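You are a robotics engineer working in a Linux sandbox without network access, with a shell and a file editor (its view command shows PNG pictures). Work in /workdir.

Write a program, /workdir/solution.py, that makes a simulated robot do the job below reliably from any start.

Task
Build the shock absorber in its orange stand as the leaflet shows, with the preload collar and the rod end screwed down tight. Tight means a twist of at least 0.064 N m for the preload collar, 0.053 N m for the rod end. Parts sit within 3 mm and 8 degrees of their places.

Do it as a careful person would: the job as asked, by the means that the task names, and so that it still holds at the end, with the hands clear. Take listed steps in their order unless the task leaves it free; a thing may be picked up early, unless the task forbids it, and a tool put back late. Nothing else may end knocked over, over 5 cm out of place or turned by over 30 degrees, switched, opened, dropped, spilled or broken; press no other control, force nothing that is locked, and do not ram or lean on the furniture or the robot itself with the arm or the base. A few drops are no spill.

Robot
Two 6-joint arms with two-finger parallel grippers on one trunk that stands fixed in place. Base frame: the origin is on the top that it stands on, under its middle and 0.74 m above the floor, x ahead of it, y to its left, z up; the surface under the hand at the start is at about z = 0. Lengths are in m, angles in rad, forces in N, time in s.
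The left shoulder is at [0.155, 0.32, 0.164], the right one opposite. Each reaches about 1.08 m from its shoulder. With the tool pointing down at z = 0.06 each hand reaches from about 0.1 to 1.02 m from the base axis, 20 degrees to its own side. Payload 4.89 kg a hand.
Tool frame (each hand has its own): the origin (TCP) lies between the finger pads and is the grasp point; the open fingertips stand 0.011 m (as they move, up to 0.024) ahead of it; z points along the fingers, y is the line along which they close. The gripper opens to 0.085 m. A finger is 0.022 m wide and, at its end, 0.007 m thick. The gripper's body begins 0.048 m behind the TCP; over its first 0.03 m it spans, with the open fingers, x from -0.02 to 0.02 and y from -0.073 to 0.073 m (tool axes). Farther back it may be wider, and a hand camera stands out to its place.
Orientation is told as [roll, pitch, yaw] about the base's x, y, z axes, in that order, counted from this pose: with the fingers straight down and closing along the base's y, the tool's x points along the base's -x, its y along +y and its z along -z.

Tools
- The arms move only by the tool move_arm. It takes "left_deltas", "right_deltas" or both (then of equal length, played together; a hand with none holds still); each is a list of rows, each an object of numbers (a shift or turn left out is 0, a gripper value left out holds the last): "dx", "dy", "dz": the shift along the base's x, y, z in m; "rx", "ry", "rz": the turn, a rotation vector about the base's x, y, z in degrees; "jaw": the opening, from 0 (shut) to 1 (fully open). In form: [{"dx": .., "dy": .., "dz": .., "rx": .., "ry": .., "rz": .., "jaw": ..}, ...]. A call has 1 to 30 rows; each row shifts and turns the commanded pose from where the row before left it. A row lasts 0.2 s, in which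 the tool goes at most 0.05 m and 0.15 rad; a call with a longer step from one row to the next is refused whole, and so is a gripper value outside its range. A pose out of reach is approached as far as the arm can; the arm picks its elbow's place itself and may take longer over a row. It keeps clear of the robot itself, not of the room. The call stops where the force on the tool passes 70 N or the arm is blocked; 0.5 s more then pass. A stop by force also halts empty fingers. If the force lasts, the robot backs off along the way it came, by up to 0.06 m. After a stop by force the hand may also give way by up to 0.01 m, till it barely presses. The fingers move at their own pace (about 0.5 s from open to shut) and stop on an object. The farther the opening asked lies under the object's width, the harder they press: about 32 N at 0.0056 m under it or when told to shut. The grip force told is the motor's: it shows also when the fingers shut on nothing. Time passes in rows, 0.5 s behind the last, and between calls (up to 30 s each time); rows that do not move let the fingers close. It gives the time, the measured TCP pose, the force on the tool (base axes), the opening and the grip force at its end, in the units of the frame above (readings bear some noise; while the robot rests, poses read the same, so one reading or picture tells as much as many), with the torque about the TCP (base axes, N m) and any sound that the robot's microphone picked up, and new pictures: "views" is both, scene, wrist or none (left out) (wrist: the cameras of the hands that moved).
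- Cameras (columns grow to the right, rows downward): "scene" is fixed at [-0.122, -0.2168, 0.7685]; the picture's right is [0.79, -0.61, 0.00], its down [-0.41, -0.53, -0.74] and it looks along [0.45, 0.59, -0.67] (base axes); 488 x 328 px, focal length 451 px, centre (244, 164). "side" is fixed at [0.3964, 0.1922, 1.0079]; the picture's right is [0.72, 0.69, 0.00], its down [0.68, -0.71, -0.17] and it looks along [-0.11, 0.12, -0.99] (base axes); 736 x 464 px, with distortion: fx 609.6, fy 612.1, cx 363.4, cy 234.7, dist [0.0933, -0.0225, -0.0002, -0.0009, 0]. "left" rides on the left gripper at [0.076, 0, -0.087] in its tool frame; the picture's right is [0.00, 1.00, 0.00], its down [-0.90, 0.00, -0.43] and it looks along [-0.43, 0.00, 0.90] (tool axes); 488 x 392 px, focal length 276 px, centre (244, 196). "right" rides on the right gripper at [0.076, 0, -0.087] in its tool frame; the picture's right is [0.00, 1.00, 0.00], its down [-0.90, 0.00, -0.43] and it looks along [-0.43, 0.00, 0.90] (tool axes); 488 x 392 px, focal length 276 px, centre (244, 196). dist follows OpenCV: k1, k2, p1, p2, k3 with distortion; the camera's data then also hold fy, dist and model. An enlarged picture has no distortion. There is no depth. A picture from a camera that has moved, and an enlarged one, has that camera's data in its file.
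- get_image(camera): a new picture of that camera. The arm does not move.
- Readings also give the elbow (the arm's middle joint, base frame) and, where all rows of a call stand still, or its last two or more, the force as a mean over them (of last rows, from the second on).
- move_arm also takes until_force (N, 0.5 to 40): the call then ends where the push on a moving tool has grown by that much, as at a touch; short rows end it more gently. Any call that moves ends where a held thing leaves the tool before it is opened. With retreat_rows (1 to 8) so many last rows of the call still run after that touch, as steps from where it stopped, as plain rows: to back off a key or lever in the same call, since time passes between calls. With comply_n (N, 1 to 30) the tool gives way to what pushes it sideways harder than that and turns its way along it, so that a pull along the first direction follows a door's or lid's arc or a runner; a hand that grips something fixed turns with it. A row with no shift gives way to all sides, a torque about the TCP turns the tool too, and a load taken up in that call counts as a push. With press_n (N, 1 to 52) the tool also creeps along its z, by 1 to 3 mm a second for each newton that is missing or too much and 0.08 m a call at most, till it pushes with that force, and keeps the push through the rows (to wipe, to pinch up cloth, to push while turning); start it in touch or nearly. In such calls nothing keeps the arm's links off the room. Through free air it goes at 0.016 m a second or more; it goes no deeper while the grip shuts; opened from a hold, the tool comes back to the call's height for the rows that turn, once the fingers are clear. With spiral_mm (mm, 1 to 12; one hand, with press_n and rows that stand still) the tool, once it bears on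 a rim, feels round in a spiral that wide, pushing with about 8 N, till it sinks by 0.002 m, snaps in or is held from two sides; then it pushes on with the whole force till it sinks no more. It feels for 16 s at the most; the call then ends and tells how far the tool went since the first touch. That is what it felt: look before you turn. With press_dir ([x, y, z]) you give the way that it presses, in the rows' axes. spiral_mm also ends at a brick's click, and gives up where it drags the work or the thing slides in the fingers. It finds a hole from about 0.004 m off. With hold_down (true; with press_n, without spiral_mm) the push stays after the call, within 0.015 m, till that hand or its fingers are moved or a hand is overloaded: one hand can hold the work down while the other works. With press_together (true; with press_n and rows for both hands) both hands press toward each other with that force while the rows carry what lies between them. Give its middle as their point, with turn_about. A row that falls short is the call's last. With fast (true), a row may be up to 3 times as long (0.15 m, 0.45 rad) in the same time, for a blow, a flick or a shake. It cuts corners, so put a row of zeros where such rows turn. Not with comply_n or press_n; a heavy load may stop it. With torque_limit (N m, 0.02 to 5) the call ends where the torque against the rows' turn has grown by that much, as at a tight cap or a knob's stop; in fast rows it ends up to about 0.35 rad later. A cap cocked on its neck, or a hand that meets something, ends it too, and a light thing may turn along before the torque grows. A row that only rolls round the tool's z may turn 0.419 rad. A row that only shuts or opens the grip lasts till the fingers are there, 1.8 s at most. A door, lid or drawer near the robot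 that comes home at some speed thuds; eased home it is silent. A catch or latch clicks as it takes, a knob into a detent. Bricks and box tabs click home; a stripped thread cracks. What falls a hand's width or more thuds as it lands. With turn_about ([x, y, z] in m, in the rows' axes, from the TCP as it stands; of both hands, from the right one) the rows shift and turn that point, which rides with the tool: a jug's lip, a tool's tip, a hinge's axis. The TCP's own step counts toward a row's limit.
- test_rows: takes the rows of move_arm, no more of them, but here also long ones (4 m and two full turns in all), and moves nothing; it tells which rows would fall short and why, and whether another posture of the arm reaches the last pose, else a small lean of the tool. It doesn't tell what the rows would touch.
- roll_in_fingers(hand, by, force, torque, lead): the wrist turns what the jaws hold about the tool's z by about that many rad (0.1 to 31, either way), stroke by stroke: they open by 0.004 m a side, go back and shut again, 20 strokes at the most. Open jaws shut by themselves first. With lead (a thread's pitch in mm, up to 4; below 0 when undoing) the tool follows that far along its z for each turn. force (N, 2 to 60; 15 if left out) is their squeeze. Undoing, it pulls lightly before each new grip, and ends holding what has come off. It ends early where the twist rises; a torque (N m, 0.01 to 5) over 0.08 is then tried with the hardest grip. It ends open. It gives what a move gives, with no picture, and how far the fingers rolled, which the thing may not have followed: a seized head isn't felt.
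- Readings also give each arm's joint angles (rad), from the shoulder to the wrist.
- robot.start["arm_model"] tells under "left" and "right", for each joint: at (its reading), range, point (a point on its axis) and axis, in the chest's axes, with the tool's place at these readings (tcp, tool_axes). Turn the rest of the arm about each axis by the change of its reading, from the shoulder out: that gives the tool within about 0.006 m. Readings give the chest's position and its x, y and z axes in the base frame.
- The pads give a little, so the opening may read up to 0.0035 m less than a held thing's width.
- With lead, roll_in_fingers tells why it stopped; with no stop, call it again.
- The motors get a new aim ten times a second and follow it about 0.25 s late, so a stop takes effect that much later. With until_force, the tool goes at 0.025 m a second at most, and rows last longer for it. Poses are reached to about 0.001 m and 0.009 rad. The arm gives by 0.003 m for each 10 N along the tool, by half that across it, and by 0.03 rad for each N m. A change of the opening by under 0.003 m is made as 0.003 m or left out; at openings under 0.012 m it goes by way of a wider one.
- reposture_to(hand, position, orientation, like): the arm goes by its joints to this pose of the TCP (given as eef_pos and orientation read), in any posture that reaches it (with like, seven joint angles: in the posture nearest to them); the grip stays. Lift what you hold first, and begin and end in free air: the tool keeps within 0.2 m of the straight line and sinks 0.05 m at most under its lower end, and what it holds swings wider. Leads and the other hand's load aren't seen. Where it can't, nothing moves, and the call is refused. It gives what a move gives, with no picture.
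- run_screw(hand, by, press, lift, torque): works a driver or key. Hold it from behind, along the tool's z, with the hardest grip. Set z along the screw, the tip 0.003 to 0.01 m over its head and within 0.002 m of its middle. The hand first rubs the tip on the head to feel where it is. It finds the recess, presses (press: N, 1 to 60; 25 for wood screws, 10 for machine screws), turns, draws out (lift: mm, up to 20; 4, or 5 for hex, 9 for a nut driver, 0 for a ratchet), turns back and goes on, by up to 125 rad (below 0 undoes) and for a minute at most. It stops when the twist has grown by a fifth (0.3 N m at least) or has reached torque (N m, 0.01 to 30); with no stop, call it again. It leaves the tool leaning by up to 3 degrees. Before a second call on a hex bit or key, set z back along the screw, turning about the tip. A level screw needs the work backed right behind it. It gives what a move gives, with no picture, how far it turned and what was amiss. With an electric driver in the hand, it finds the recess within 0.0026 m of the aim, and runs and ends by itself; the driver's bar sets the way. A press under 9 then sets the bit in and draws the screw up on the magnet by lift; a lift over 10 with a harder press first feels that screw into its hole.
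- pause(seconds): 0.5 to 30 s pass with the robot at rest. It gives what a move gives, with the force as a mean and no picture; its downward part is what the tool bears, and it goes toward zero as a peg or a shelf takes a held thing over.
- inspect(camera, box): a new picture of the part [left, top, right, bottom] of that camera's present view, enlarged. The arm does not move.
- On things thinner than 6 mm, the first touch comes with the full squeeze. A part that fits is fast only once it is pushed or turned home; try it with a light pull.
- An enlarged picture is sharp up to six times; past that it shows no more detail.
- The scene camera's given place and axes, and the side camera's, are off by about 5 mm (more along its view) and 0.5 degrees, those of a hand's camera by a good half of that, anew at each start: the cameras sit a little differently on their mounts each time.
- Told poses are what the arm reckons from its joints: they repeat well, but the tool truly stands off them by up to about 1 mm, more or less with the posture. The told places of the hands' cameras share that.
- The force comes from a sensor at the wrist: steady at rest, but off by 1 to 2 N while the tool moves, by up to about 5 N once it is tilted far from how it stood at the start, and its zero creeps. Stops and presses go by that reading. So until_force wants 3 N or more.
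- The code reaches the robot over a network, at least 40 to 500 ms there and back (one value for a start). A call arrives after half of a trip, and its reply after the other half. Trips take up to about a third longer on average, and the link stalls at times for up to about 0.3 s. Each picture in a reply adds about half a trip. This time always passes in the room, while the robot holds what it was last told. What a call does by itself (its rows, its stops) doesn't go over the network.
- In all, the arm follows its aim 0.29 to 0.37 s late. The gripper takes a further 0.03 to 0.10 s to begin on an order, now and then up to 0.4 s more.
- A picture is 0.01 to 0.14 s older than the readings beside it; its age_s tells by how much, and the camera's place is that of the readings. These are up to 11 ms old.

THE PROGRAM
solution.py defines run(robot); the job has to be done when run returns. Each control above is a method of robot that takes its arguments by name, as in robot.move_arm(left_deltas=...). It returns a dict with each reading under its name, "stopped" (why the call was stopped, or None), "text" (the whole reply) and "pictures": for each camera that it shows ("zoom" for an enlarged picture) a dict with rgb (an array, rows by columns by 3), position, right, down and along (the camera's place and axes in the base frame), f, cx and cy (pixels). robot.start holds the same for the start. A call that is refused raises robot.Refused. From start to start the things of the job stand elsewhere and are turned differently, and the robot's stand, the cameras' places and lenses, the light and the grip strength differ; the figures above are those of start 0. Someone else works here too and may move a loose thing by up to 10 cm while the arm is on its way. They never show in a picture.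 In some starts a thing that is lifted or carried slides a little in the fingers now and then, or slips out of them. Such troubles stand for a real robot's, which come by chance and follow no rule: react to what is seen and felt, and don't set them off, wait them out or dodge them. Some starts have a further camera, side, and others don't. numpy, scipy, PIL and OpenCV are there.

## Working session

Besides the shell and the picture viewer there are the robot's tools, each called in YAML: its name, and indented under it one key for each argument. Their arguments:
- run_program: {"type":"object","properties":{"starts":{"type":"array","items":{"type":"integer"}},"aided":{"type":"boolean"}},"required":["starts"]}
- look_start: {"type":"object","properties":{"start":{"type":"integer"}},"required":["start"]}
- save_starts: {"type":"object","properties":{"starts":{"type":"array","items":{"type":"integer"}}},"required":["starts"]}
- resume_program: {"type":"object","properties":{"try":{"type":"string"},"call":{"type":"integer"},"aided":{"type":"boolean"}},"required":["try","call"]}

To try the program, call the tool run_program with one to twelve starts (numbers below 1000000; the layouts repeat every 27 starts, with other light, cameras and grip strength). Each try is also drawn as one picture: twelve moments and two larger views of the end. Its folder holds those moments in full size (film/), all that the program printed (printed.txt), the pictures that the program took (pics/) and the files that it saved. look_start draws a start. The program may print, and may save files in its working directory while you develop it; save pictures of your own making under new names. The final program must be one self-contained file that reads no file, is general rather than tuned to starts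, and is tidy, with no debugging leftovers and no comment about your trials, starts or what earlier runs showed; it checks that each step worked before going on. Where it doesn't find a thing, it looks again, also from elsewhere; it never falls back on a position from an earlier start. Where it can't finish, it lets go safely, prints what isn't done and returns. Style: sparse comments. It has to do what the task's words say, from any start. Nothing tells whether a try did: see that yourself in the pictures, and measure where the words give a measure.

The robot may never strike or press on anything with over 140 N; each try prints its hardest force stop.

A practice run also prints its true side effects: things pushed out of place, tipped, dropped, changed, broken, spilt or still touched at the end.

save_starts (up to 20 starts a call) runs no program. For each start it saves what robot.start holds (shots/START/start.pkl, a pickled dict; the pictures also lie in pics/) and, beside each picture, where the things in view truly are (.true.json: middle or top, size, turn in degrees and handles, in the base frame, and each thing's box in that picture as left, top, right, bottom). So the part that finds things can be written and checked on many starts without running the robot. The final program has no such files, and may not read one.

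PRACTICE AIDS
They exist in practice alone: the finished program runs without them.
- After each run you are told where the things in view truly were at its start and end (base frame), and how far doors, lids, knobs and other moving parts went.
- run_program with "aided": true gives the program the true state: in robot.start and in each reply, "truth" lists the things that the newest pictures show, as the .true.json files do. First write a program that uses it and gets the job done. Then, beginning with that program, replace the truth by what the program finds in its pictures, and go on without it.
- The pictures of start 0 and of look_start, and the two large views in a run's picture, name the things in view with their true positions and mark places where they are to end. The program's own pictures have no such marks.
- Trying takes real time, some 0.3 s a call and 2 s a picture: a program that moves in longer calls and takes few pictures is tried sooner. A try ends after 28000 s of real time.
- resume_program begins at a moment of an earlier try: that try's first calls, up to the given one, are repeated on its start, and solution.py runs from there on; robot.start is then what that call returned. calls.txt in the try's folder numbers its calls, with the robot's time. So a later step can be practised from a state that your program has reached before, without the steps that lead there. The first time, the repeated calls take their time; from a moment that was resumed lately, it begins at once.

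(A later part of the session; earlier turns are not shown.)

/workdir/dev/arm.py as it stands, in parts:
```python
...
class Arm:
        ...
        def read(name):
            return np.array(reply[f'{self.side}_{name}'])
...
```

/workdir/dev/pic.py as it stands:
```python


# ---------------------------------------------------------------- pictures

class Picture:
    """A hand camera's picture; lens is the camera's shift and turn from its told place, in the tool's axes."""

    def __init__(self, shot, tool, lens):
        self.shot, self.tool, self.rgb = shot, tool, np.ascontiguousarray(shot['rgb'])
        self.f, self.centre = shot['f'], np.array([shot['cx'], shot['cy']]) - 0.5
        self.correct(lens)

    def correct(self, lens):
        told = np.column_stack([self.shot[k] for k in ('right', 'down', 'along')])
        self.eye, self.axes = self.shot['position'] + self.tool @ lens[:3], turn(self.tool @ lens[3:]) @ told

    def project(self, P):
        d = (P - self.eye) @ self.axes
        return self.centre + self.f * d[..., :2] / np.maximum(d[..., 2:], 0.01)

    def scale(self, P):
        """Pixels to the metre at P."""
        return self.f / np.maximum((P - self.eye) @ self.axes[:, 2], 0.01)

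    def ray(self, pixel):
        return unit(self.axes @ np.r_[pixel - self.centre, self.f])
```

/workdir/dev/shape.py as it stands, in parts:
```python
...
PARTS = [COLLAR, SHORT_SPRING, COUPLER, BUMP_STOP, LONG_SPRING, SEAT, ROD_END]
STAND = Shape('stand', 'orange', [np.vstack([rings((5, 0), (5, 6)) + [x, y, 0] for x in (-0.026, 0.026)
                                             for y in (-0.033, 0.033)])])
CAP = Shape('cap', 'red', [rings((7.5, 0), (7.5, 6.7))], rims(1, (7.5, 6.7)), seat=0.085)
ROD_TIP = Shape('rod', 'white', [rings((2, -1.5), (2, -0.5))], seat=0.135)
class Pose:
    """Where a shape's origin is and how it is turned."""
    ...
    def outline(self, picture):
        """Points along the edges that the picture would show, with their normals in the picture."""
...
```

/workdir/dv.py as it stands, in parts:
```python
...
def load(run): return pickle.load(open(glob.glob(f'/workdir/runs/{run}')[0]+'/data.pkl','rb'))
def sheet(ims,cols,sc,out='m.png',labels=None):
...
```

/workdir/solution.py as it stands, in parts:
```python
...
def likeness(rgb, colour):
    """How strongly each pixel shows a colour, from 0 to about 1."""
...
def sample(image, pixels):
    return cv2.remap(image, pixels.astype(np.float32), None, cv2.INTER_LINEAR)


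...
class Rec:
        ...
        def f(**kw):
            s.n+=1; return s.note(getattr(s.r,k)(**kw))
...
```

```bash
cd /workdir; cat runs/028_start18/log.txt | cut -c1-260; echo; head -50 runs/028_start1/log.txt | cut -c1-200
```

```text
  4     0 stand <stand [ 307.  -125.9    3. ] ax [0. 0. 1.] m 0.37 yaw -90.4 err [7.  4.1] tilt 0 OLD>
 13     0 leaflet (array([ 0.513 , -0.1569,  0.    ]), array([0.5315, 0.2683, 0.    ]))
 13     0 swing left -230.0 180.0 33
 15     0 cap <cap [ 298.5 -129.3   88.4] ax [0. 0. 1.] m 0.92 err [-1.5  0.7] tilt 0> 
 17     0 cap <cap [ 302.3 -132.    88.4] ax [0. 0. 1.] m 0.89 err [ 2.3 -2. ] tilt 0> 
 19     0 cap <cap [ 302.  -128.5   88.4] ax [0. 0. 1.] m 0.92 err [2.  1.5] tilt 0> 
 21     0 cap <cap [ 302.2 -127.7   88.4] ax [0. 0. 1.] m 0.71 err [2.2 2.3] tilt 0> 
 23     0 cap <cap [ 302.2 -128.4   88.4] ax [0. 0. 1.] m 0.68 err [2.2 1.6] tilt 0> 
 25     0 cap <cap [ 300.5 -134.3   88.4] ax [0. 0. 1.] m 0.72 err [ 0.5 -4.3] tilt 0> 
 25     0 lens [-1.393  -2.1003  0.9457  1.1423 -0.4404  0.3542  1.9762 -1.2796 -0.6284] [ 0.1157  0.0672  0.0562 -0.085  -0.187  -0.0428 -0.1464 -0.3501  0.3614  0.5576 -0.1878  0.0162]
 27     0 stand <stand [ 307.3 -130.1    3. ] ax [0. 0. 1.] m 0.11 yaw -90.0 err [ 7.3 -0.1] tilt 0>
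 28     0 tip <rod [ 300.7 -130.3  134.8] ax [0. 0. 1.] m 0.85 err [ 0.7 -0.3] tilt 0> 
 31     0 identify preload collar [np.float64(0.4), np.float64(0.69), np.float64(0.53)]
 31     0 peer <preload collar [ 282.1 -256.2    6.2] ax [0. 0. 1.] m 0.69 err [ 1.1 -0.2  0.3] tilt 0> 
 33     0 hover <preload collar [ 281.4 -256.2    6.2] ax [0. 0. 1.] m 0.75 err [ 0.4 -0.2  0.3] tilt 0> 
 33     0 both <preload collar [ 281.4 -256.3    5.4] ax [0. 0. 1.] m 0.72 err [ 0.4 -0.3 -0.6] tilt 0>
 38    82 grip 0.03 20.8 [-0.0001  0.0002  0.0001]
 42     0 held <preload collar [ 300.9 -129.4  153.2] ax [0. 0. 1.] m 0.73 err [ 0.9 -0.4 -0.8] tilt 0>  <preload collar [ 300.5 -130.8  153.7] ax [0. 0. 1.] m 0.75 err [ 0.5 -1.8 -0.3] tilt 0>
 46   102 STOP stopped in row 23 (left hand): the force on the tool changed by as much as was asked; the commanded pose now lies on the row's line, as far along as t
 46   102 lowered True [ 0.0002 -0.      0.0436] 0.0442 [-0.2  0.4 -0.3]
 50     0 stack <preload collar [ 300.5 -131.1   50.8] ax [0. 0. 1.] m 0.62 err [ 0.5 -1.1 -0.2] tilt 0> 
 50     0 tip <rod [ 300.6 -130.7  134.8] ax [0. 0. 1.] m 0.85 err [ 0.6 -0.7] tilt 0> 
 57   126 collar 0.5 0.037 0.09 [ 0.4 -0.2  0.4]
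 63   145 collar 1.0 0.016 0.04 [1.  0.8 0.2]
 69   162 collar 1.5 0.048 0.09 [0.5 0.5 0.7]
 75   181 collar 2.0 -0.006 0.05 [1.1 0.2 0. ]
 81   199 collar 2.5 0.01 0.12 [ 1.2  0.3 -0.2]
 87   217 collar 3.0 0.029 0.06 [1.4 1.  0.2]
 93   234 collar 3.5 0.041 0.11 [ 1.6  0.6 -0.1]
 99   253 collar 4.0 0.121 0.2 [1.1 0.8 0.3]
105   271 collar 4.5 0.263 0.31 [1.5 1.3 0.5]
108     0 stack <preload collar [ 300.4 -131.    46.7] ax [0. 0. 1.] m 0.63 err [ 0.4 -1.  -0.3] tilt 0> 
108     0 tip <rod [ 300.6 -130.7  134.8] ax [0. 0. 1.] m 0.84 err [ 0.6 -0.7] tilt 0> 
111     0 identify short spring [np.float64(0.56), np.float64(0.53)]
111     0 peer <short spring [194.3   8.    7.8] ax [0. 0. 1.] m 0.53 err [ 0.3 -0.  -1.2] tilt 0> 
113     0 hover <short spring [195.    7.5   7.8] ax [0. 0. 1.] m 0.60 err [ 1.  -0.5 -1.2] tilt 0> 
113     0 both <short spring [194.7   7.5   7.4] ax [0. 0. 1.] m 0.61 err [ 0.7 -0.5 -1.6] tilt 0>
118   292 grip 0.0263 21.2 [-0.0002 -0.0005  0.0001]
122     0 held <short spring [ 301.8 -129.4  152.9] ax [ 0.03 -0.04  1.  ] m 0.76 err [ 0.8 -0.4 -4.1] tilt 0>  <short spring [ 300.9 -130.2  155.8] ax [-0.01  0.    1.  ] m 0.60 err [-0.1 -1.2 -1.2] tilt 0>
126   310 STOP stopped in row 20 (left hand): the force on the tool changed by as much as was asked; the commanded pose now lies on the row's line, as far along as t
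126   310 lowered True [-0.0005 -0.0006  0.0498] 0.049 [-0.2  0.2 -0.3]
130     0 stack <short spring [ 300.7 -130.5   54.2] ax [0. 0. 1.] m 0.88 err [ 0.7 -0.5 -3.8] tilt 0> 
130     0 tip <rod [ 300.8 -130.6  134.8] ax [0. 0. 1.] m 0.84 err [ 0.8 -0.6] tilt 0> 
133     0 identify spring coupler [np.float64(0.4), np.float64(0.75)]
133     0 peer <spring coupler [ 197.5 -141.6    6.5] ax [0. 0. 1.] m 0.75 err [-0.5 -1.6 -0.5] tilt 0> 
135     0 hover <spring coupler [ 198.2 -140.8    6.5] ax [0. 0. 1.] m 0.75 err [ 0.2 -0.8 -0.5] tilt 0> 
135     0 both <spring coupler [ 198.1 -140.8    5.9] ax [0. 0. 1.] m 0.60 err [ 0.1 -0.8 -1.1] tilt 0>
140   331 grip 0.0281 20.8 [ 0.0004 -0.0001 -0.0003]
144     0 held <spring coupler [ 301.8 -129.4  153.8] ax [-0.    0.01  1.  ] m 0.70 err [ 0.8 -0.4  0.8] tilt 0>  <spring coupler [ 301.1 -130.3  153.1] ax [-0.    0.01  1.  ] m 0.75 err [ 0.1 -1.3  0.1] tilt 0>
148   348 STOP stopped in row 11 (left hand): the force on the tool changed by as much as was asked; the commanded pose now lies on the row's line, as far along as t
148   348 lowered True [-0.0003  0.0002  0.0645] 0.0635 [-0.4 -0.6  0.6]
152     0 stack <spring coupler [ 300.3 -130.9   72.5] ax [0. 0. 1.] m 0.80 err [ 0.3 -0.9  2.5] tilt 0> 
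152     0 tip <rod [ 300.6 -130.6  134.8] ax [0. 0. 1.] m 0.84 err [ 0.6 -0.6] tilt 0> 
155     0 identify bump stop [np.float64(0.42), np.float64(0.81), np.float64(0.44)]
155     0 peer <bump stop [330.2  46.    6.5] ax [0. 0. 1.] m 0.81 err [ 0.2 -1.  -0.5] tilt 0> 
157     0 hover <bump stop [330.6  46.4   6.5] ax [0. 0. 1.] m 0.85 err [ 0.6 -0.6 -0.5] tilt 0> 
157     0 both <bump stop [330.5  46.4   6.2] ax [0. 0. 1.] m 0.69 err [ 0.5 -0.6 -0.8] tilt 0>
162   365 grip 0.0133 22.0 [0.0002 0.0001 0.0004]
166     0 held <bump stop [ 300.3 -130.   154.7] ax [-0. -0.  1.] m 0.62 err [ 0.3 -1.   0.7] tilt 7>  <bump stop [ 300.6 -130.5  153.3] ax [-0. -0.  1.] m 0.85 err [ 0.6 -1.5 -0.7] tilt 7>
169   375 STOP stopped in row 11 (left hand): the force on the tool changed by as much as was asked; the commanded pose now lies on the row's line, as far along as t
169   375 lowered True [-0.0003  0.0004  0.1264] 0.092 [ 0.2 -0.8 -0.4]
172     0 held <bump stop [ 300.2 -130.   153.5] ax [ 0. -0.  1.] m 0.63 err [ 0.2 -0.   0.5] tilt 6>  <bump stop [ 300.1 -130.2  153.7] ax [ 0. -0.  1.] m 0.62 err [ 0.1 -0.2  0.7] tilt 6>
175   383 STOP stopped in row 11 (left hand): the force on the tool changed by as much as was asked; the commanded pose now lies on the row's line, as far along as t
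175   383 lowered True [-0.0001 -0.0002  0.125 ] 0.092 [ 0.5 -0.8  0. ]
178     0 held <bump stop [ 300.6 -131.2  154.7] ax [0.01 0.   1.  ] m 0.71 err [ 0.6 -0.2  1.7] tilt 5>  <bump stop [ 300.3 -131.2  154.2] ax [0.01 0.   1.  ] m 0.63 err [ 0.3 -0.2  1.2] tilt 5>
181   392 STOP stopped in row 13 (left hand): the force on the tool changed by as much as was asked; the commanded pose now lies on the row's line, as far along as t
181   392 lowered True [-0.0005  0.0001  0.1218] 0.092 [-0.2 -0.3  0.1]
184     0 held <bump stop [ 299.7 -130.1  152.6] ax [ 0. -0.  1.] m 0.67 err [ 0.7 -0.1 -0.4] tilt 5>  <bump stop [ 299.9 -130.2  153.8] ax [ 0. -0.  1.] m 0.71 err [ 0.9 -0.2  0.8] tilt 5>
187   400 STOP stopped in row 13 (left hand): the force on the tool changed by as much as was asked; the commanded pose now lies on the row's line, as far along as t
187   400 lowered True [ 0.0002 -0.0012  0.1219] 0.092 [-0.3 -0.6 -0.7]
190     0 held <bump stop [ 301.  -130.3  154.3] ax [ 0. -0.  1.] m 0.69 err [-0.  -0.3  0.3] tilt 5>  <bump stop [ 300.8 -130.3  153.8] ax [ 0. -0.  1.] m 0.67 err [-0.2 -0.3 -0.2] tilt 5>
193   409 STOP stopped in row 15 (left hand): the force on the tool changed by as much as was asked; the commanded pose now lies on the row's line, as far along as t
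193   409 lowered True [-0.0005 -0.0005  0.1183] 0.092 [-0.3 -0.3 -0.2]
196     0 held <bump stop [ 299.9 -130.9  153.5] ax [-0.  0.  1.] m 0.67 err [ 0.9 -0.9  0.5] tilt 5>  <bump stop [ 299.9 -130.7  153.6] ax [-0.  0.  1.] m 0.69 err [ 0.9 -0.7  0.6] tilt 5>
199   417 STOP stopped in row 6 (left hand): the force on the tool changed by as much as was asked; the commanded pose now lies on the row's line, as far along as th
199   417 lowered True [0.0013 0.0007 0.136 ] 0.092 [-0.1  0.  -0.3]
201   419 SOUND ['heard: thud, thud']
205     0 identify bump stop [np.float64(0.03), np.float64(0.02), np.float64(0.02)]
205     0 peer <bump stop [317.4  64.9   6.5] ax [0. 0. 1.] m 0.02 err [-92.6  85.9   0.5] tilt 90> 
208     0 identify bump stop [np.float64(0.73), np.float64(0.32), np.float64(0.42)]
208     0 peer <bump stop [409.3 -22.8   6.5] ax [-0.05  1.    0.  ] m 0.73 err [-0.7 -1.8  0.5] tilt 90> 

  4     0 stand <stand [259.5 254.6   3. ] ax [0. 0. 1.] m 0.39 yaw -90.0 err [  9.5 -15.4] tilt 0>
 12     0 leaflet (array([0.437 , 0.1821, 0.    ]), array([0.4255, 0.6196, 0.    ]))
 12     0 swing right -215.0 130.0 14
 14     0 cap <cap [251.4 268.4  88.4] ax [0. 0. 1.] m 0.79 err [ 1.4 -1.6] tilt 0> 
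 16     0 cap <cap [246.8 269.7  88.4] ax [0. 0. 1.] m 0.76 err [-3.2 -0.3] tilt 0> 
 18     0 cap <cap [248.9 267.6  88.4] ax [0. 0. 1.] m 0.80 err [-1.1 -2.4] tilt 0> 
 20     0 cap <cap [245.9 267.9  88.4] ax [0. 0. 1.] m 0.69 err [-4.1 -2.1] tilt 0> 
 22     0 cap <cap [252.9 269.2  88.4] ax [0. 0. 1.] m 0.68 err [ 2.9 -0.8] tilt 0> 
 24     0 cap <cap [252.7 268.   88.4] ax [0. 0. 1.] m 0.63 err [ 2.7 -2. ] tilt 0> 
 24     0 lens [ 1.5488  2.1304 -0.575  -3.0976  0.4153  1.0564 -2.0486  1.88   -0.0264] [ 0.0262  0.069  -0.0575  0.0895 -0.1226 -0.113   0.2346 -0.0795 -0.2123 -0.2092  0.194   0.2203]
 26     0 stand <stand [256.6 270.9   3. ] ax [0. 0. 1.] m 0.12 yaw -89.8 err [6.6 0.9] tilt 0>
 27     0 tip <rod [249.4 270.9 134.8] ax [0. 0. 1.] m 0.77 err [-0.6  0.9] tilt 0> 
 30     0 identify preload collar [np.float64(0.39), np.float64(0.64), np.float64(0.51)]
 30     0 peer <preload collar [243.7 111.    6.2] ax [0. 0. 1.] m 0.64 err [-1.3  0.   0.3] tilt 0> 
 32     0 hover <preload collar [244.  111.3   6.2] ax [0. 0. 1.] m 0.73 err [-1.   0.3  0.3] tilt 0> 
 32     0 both <preload collar [244.1 111.3   6.6] ax [0. 0. 1.] m 0.67 err [-0.9  0.3  0.6] tilt 0>
 37    91 grip 0.0297 19.3 [ 0.0007  0.0003 -0.    ]
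 41     0 held <preload collar [249.2 271.1 152.9] ax [0. 0. 1.] m 0.71 err [-0.8  1.1 -0.1] tilt 0>  <preload collar [249.2 270.4 153.3] ax [0. 0. 1.] m 0.73 err [-0.8  0.4  0.3] tilt 0>
 45   115 STOP stopped in row 23 (right hand): the force on the tool changed by as much as was asked; the commanded pose now lies on the row's line, as far along as 
 45   115 lowered True [0.0005 0.     0.044 ] 0.0442 [0.2 1.3 0. ]
 49     0 stack <preload collar [249.1 270.   51.2] ax [0. 0. 1.] m 0.59 err [-0.9  0.   0.2] tilt 0> 
 49     0 tip <rod [249.4 270.5 134.8] ax [0. 0. 1.] m 0.78 err [-0.6  0.5] tilt 0> 
 56   146 collar 0.36 0.003 -0.03 [ 0.   1.  -0.1]
 62   166 collar 0.72 0.014 -0.02 [-0.2  0.6 -0.3]
 68   186 collar 1.08 0.058 0.01 [-0.4  0.7 -0.8]
 74   207 collar 1.44 -0.04 -0.01 [ 0.3  0.4 -0.3]
 80   228 collar 1.81 0.046 -0.01 [-0.1  0.7 -1. ]
 86   248 collar 2.17 0.046 -0.02 [-0.3  0.9 -0.4]
 92   268 collar 2.53 0.057 0.0 [-0.2  0.8 -0.4]
 98   289 collar 2.89 -0.03 -0.02 [ 0.1  0.5 -0.6]
104   310 collar 3.25 0.037 0.01 [-0.4  0.7 -0.2]
110   330 collar 3.61 0.006 -0.02 [-0.3  0.7 -0.1]
116   351 collar 3.97 0.083 0.07 [-0.1  0.5 -0.4]
122   371 collar 4.33 0.056 0.06 [-0.3  0.4 -0.4]
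128   391 collar 4.69 0.032 0.04 [ 0.1  0.7 -0.5]
134   412 collar 5.06 0.064 0.04 [-0.2  0.3 -0.3]
140   433 collar 5.42 0.064 0.06 [ 0.   0.5 -0.4]
146   452 collar 5.78 0.06 0.07 [ 0.   0.6 -0.2]
152   472 collar 6.14 0.011 0.01 [-0.2  0.5 -0.6]
158     0 identify preload collar [np.float64(0.04), np.float64(0.02), np.float64(0.01)]
158     0 peer <preload collar [231.1 117.8   6.2] ax [0. 0. 1.] m 0.02 err [ -18.9 -152.2  -40.8] tilt 0> 
161     0 identify preload collar [np.float64(0.25), np.float64(0.17), np.float64(0.17)]
161     0 peer <preload collar [ 224.6 -147.5   14.8] ax [-0.45 -0.89  0.  ] m 0.25 err [ -25.4 -417.5  -32.2] tilt 0> 
164     0 identify preload collar [np.float64(0.27), np.float64(0.12), np.float64(0.11)]
164     0 peer <preload collar [258.2 289.2  14.8] ax [-1. -0.  0.] m 0.27 err [  8.2  19.2 -32.2] tilt 0> 
167     0 identify preload collar [np.float64(0.26), np.float64(0.21), np.float64(0.16)]
167     0 peer <preload collar [ 182.2 -133.1   14.8] ax [-0.99 -0.15  0.  ] m 0.26 err [ -67.8 -403.1  -32.2] tilt 0> 
178     0 identify preload collar [np.float64(0.26), np.float64(0.21), np.float64(0.17)]
178     0 peer <preload collar [ 181.4 -148.5   14.8] ax [-0.56 -0.83  0.  ] m 0.26 err [ -68.6 -418.5  -32.2] tilt 0> 
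181     0 identify preload collar [np.float64(0.25), np.float64(0.21), np.float64(0.16)]
```

```bash
cd /workdir && grep -l torque_limit runs/0*/solution.py | head -20; grep -h "torque_limit" dev/e[1-9].py; cat > t5.py <<'E'
from dv import *
import glob
def log(*a): pass
exec(''.join(open('dev/'+f).read() for f in('core.py','pic.py','chart.py','shape.py','arm.py','job.py')))
BY={s.name:s for s in PARTS+[STAND,CAP,ROD_TIP]}
np.set_printoptions(precision=4, suppress=True, linewidth=200)
def pic(d):
    p=Picture(d['shot'],d['R'],np.zeros(6)); p.eye,p.axes=d['eye'],d['axes']; return p
def pose(d,i=0): n,p,R,m=d['poses'][i]; return Pose(BY[n],p,R,m)
def draw(pic,pose,col=(255,0,255),im=None):
    im=pic.rgb.copy() if im is None else im
    for u in pic.project(pose.outline(pic)[0]): cv2.circle(im,(int(round(u[0]*8)),int(round(u[1]*8))),10,col,-1,cv2.LINE_AA,3)
    return im
def items(runs,tag=None,name=None):
    for r in sorted(glob.glob('/workdir/runs/'+runs+'/data.pkl')):
        for d in pickle.load(open(r,'rb')):
            d['run']=r.split('/')[-2]
            if (tag is None or d['tag'] in tag.split(',')) and (name is None or d['poses'] and name in d['poses'][0][0]): yield d
if __name__=='__main__':
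    a=sys.argv; D=list(items(a[1],a[2],a[3] if len(a)>3 and a[3] else None))
    if len(a)>4: D=eval('D['+a[4]+']')
    cols=4 if len(D)<=12 else 6
    sheet([draw(pic(d),pose(d)) if d['poses'] else d['shot']['rgb'].copy() for d in D],cols,3.2/cols,labels=['%s %d %s %.2f'%(d['run'][9:],d['n'],d['tag'],d['poses'][0][3] if d['poses'] else 0) for d in D])
E
python3 - <<'E'
from t5 import *
D=list(items('028_start18','held','bump'))[:2]+list(items('028_start18','peer','bump'))[-1:]+list(items('028_start18','cap'))[3:4]
ims=[draw(pic(d),pose(d)) for d in D]
ims+=[cv2.imread(f)[...,::-1] for f in (sorted(glob.glob('runs/028_start18/pics/*zoom*.png'))[i] for i in (0,7))]
ims+=[cv2.imread(f)[...,::-1] for f in (sorted(glob.glob('runs/028_start1/pics/*zoom*.png'))[i] for i in (0,7))]
sheet(ims,4,.8)
E
```

```text
runs/006_start18/solution.py
runs/007_start18/solution.py
runs/008_start18/solution.py
runs/009_start18/solution.py
runs/010_start18/solution.py
runs/011_start18/solution.py
runs/012_start0/solution.py
runs/012_start18/solution.py
runs/013_start18/solution.py
runs/014_start18/solution.py
runs/015_start18/solution.py
runs/016_start18/solution.py
runs/017_start18/solution.py
runs/018_start18/solution.py
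runs/019_start18/solution.py
runs/020_start18/solution.py
runs/021_start18/solution.py
runs/022_start18/solution.py
runs/023_start18/solution.py
runs/024_start18/solution.py
```

View /workdir/m.png

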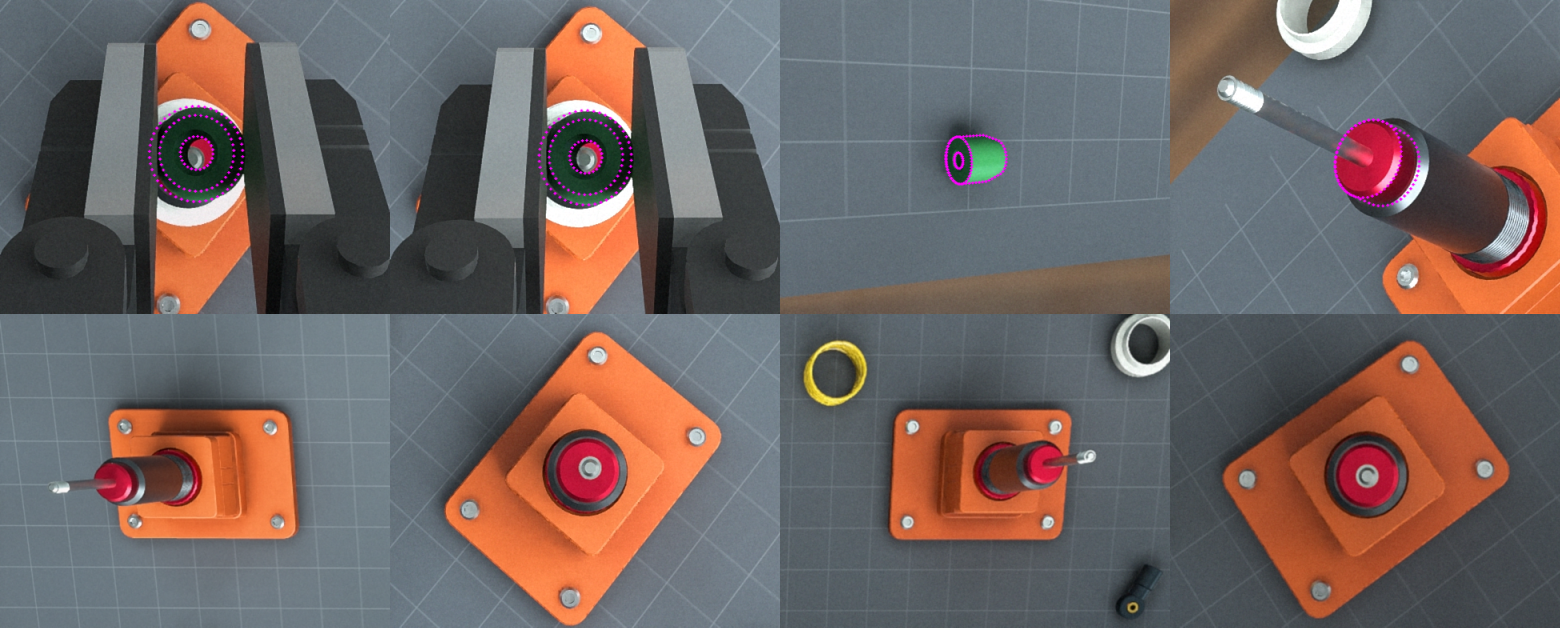

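```bash
cd /workdir && for r in 006 007 008 009 010 011; do echo "== $r"; sed -n '/^def run/,$p' runs/${r}_start18/solution.py | grep -n "torque" | cut -c1-200; done; cut -c1-170 runs/008_start18/printed.txt | tail -25; python3 - <<'E'
from t5 import *
for r,S in(('028_start18',[.3007,-.1303,0]),('028_start1',[.2494,.2709,0])):
    d=list(items(r,'tip'))[0]; f=sorted(glob.glob('runs/%s/pics/*zoom*.png'%r))[7]
    import json; j=json.load(open(f[:-4]+'.json')); j['rgb']=cv2.imread(f)[...,::-1]
    p=Picture(j,d['R'],np.zeros(6)); p0=Picture(d['shot'],d['R'],np.zeros(6)); p.eye=d['eye']; p.axes=d['axes']@p0.axes.T@p.axes
    g=np.mgrid[-600:600,-600:600].transpose(1,2,0)*1e-4
    for z in(.006,.0365):
        P=np.array(S)+np.dstack([g,np.full(g.shape[:2],z)]); im=sample(p.rgb,p.project(P))
        m=likeness(im,'orange')>.2; ij=np.argwhere(m); print(r,z,np.percentile(ij,[.05,99.95],axis=0).T/10-60)
        if z<.01: cv2.imwrite('m.png',im[::2,::2,::-1])
E
```

```text
== 006
== 007
== 008
== 009
== 010
== 011
jump         cmd [ 2.6  1.9 -1.4] err [ 0.5 -0.2 -0.4] [-0.03 -0.04 -0.18]
 wait        cmd [ 2.6  1.9 -1.4] err [ 0.6 -0.2 -0.4] [-0.05 -0.08 -0.03]
jump         cmd [-2.5 -1.2  0.1] err [0.1 0.2 0.4] [ 0.03 -0.2   0.04]
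 wait        cmd [-2.5 -1.2  0.1] err [0.  0.2 0.3] [-0.05 -0.08 -0.03]
jump         cmd [-4.7 -0.4 -2.5] err [ 0.6 -0.5  0.6] [-0.05 -0.08 -0.03]
 wait        cmd [-4.7 -0.4 -2.5] err [ 0.6 -0.5  0.6] [-0.05 -0.08 -0.03]
jump         cmd [-1.5 -1.1 -0.6] err [ 0.3 -0.  -0.1] [-0.05 -0.08 -0.03]
 wait        cmd [-1.5 -1.1 -0.6] err [ 0.3  0.1 -0.1] [-0.05 -0.08 -0.03]
hop          cmd [0.1 0.3 0. ] err [ 0.1 -0.1  0.3] [-0.05 -0.08 -0.03]
hop          cmd [-0.   0.4  0. ] err [ 0.3 -0.2  0.3] [-0.05 -0.08 -0.03]
hop          cmd [-0.2  0.1  0. ] err [0.5 0.1 0.3] [-0.05 -0.08 -0.03]
hop          cmd [0.3 0.  0. ] err [0.1 0.2 0.4] [-0.05 -0.08 -0.03]
hop          cmd [-0.2 -0.3  0. ] err [ 0.1 -0.3 -0.1] [-0.05 -0.08 -0.03]
hop          cmd [-0.1  0.1  0. ] err [ 0.2 -0.6  0. ] [-0.05 -0.08 -0.03]
down         cmd [-0.1  0.1 -3. ] err [ 0.2 -0.5 -0.1] [-0.05 -0.08 -0.03]
down         cmd [-0.1  0.1 -6. ] err [ 0.4 -0.4 -0.3] [-0.05 -0.08 -0.03]
down         cmd [-0.1  0.1 -9. ] err [ 0.4 -0.3  0.4] [-0.05 -0.08 -0.03]
down         cmd [ -0.1   0.1 -12. ] err [ 0.4 -0.4  0.4] [-0.05 -0.08 -0.03]
down         cmd [ -0.1   0.1 -15. ] err [ 0.5 -0.6  0.1] [-0.05 -0.08 -0.03]
down         cmd [ -0.1   0.1 -18. ] err [ 0.5 -0.6  0. ] [-0.05 -0.08 -0.03]
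down         cmd [ -0.1   0.1 -21. ] err [ 0.4 -0.4 -0.2] [-0.05 -0.08 -0.03]
down         cmd [ -0.1   0.1 -24. ] err [ 0.3 -0.4  0.3] [-0.05 -0.08 -0.03]
downF        cmd [ -0.1   0.1 -27. ] err [ 0.3 -0.5  0.3] [-0.05 -0.08 -0.03]
downF        cmd [ -0.1   0.1 -30. ] err [ 0.4 -0.7 -0.2] [-0.05 -0.08 -0.03]
downF        cmd [ -0.1   0.1 -33. ] err [ 0.2 -0.3 -0.1] [-0.05 -0.08 -0.03]
028_start18 0.006 [[-30.3  29.6]
 [-42.3  41.3]]
028_start18 0.0365 [[-27.1  26.3]
 [-38.   36.6]]
028_start1 0.006 [[-30.5  29.8]
 [-42.9  41.3]]
028_start1 0.0365 [[-27.3  26.6]
 [-38.2  37. ]]
```

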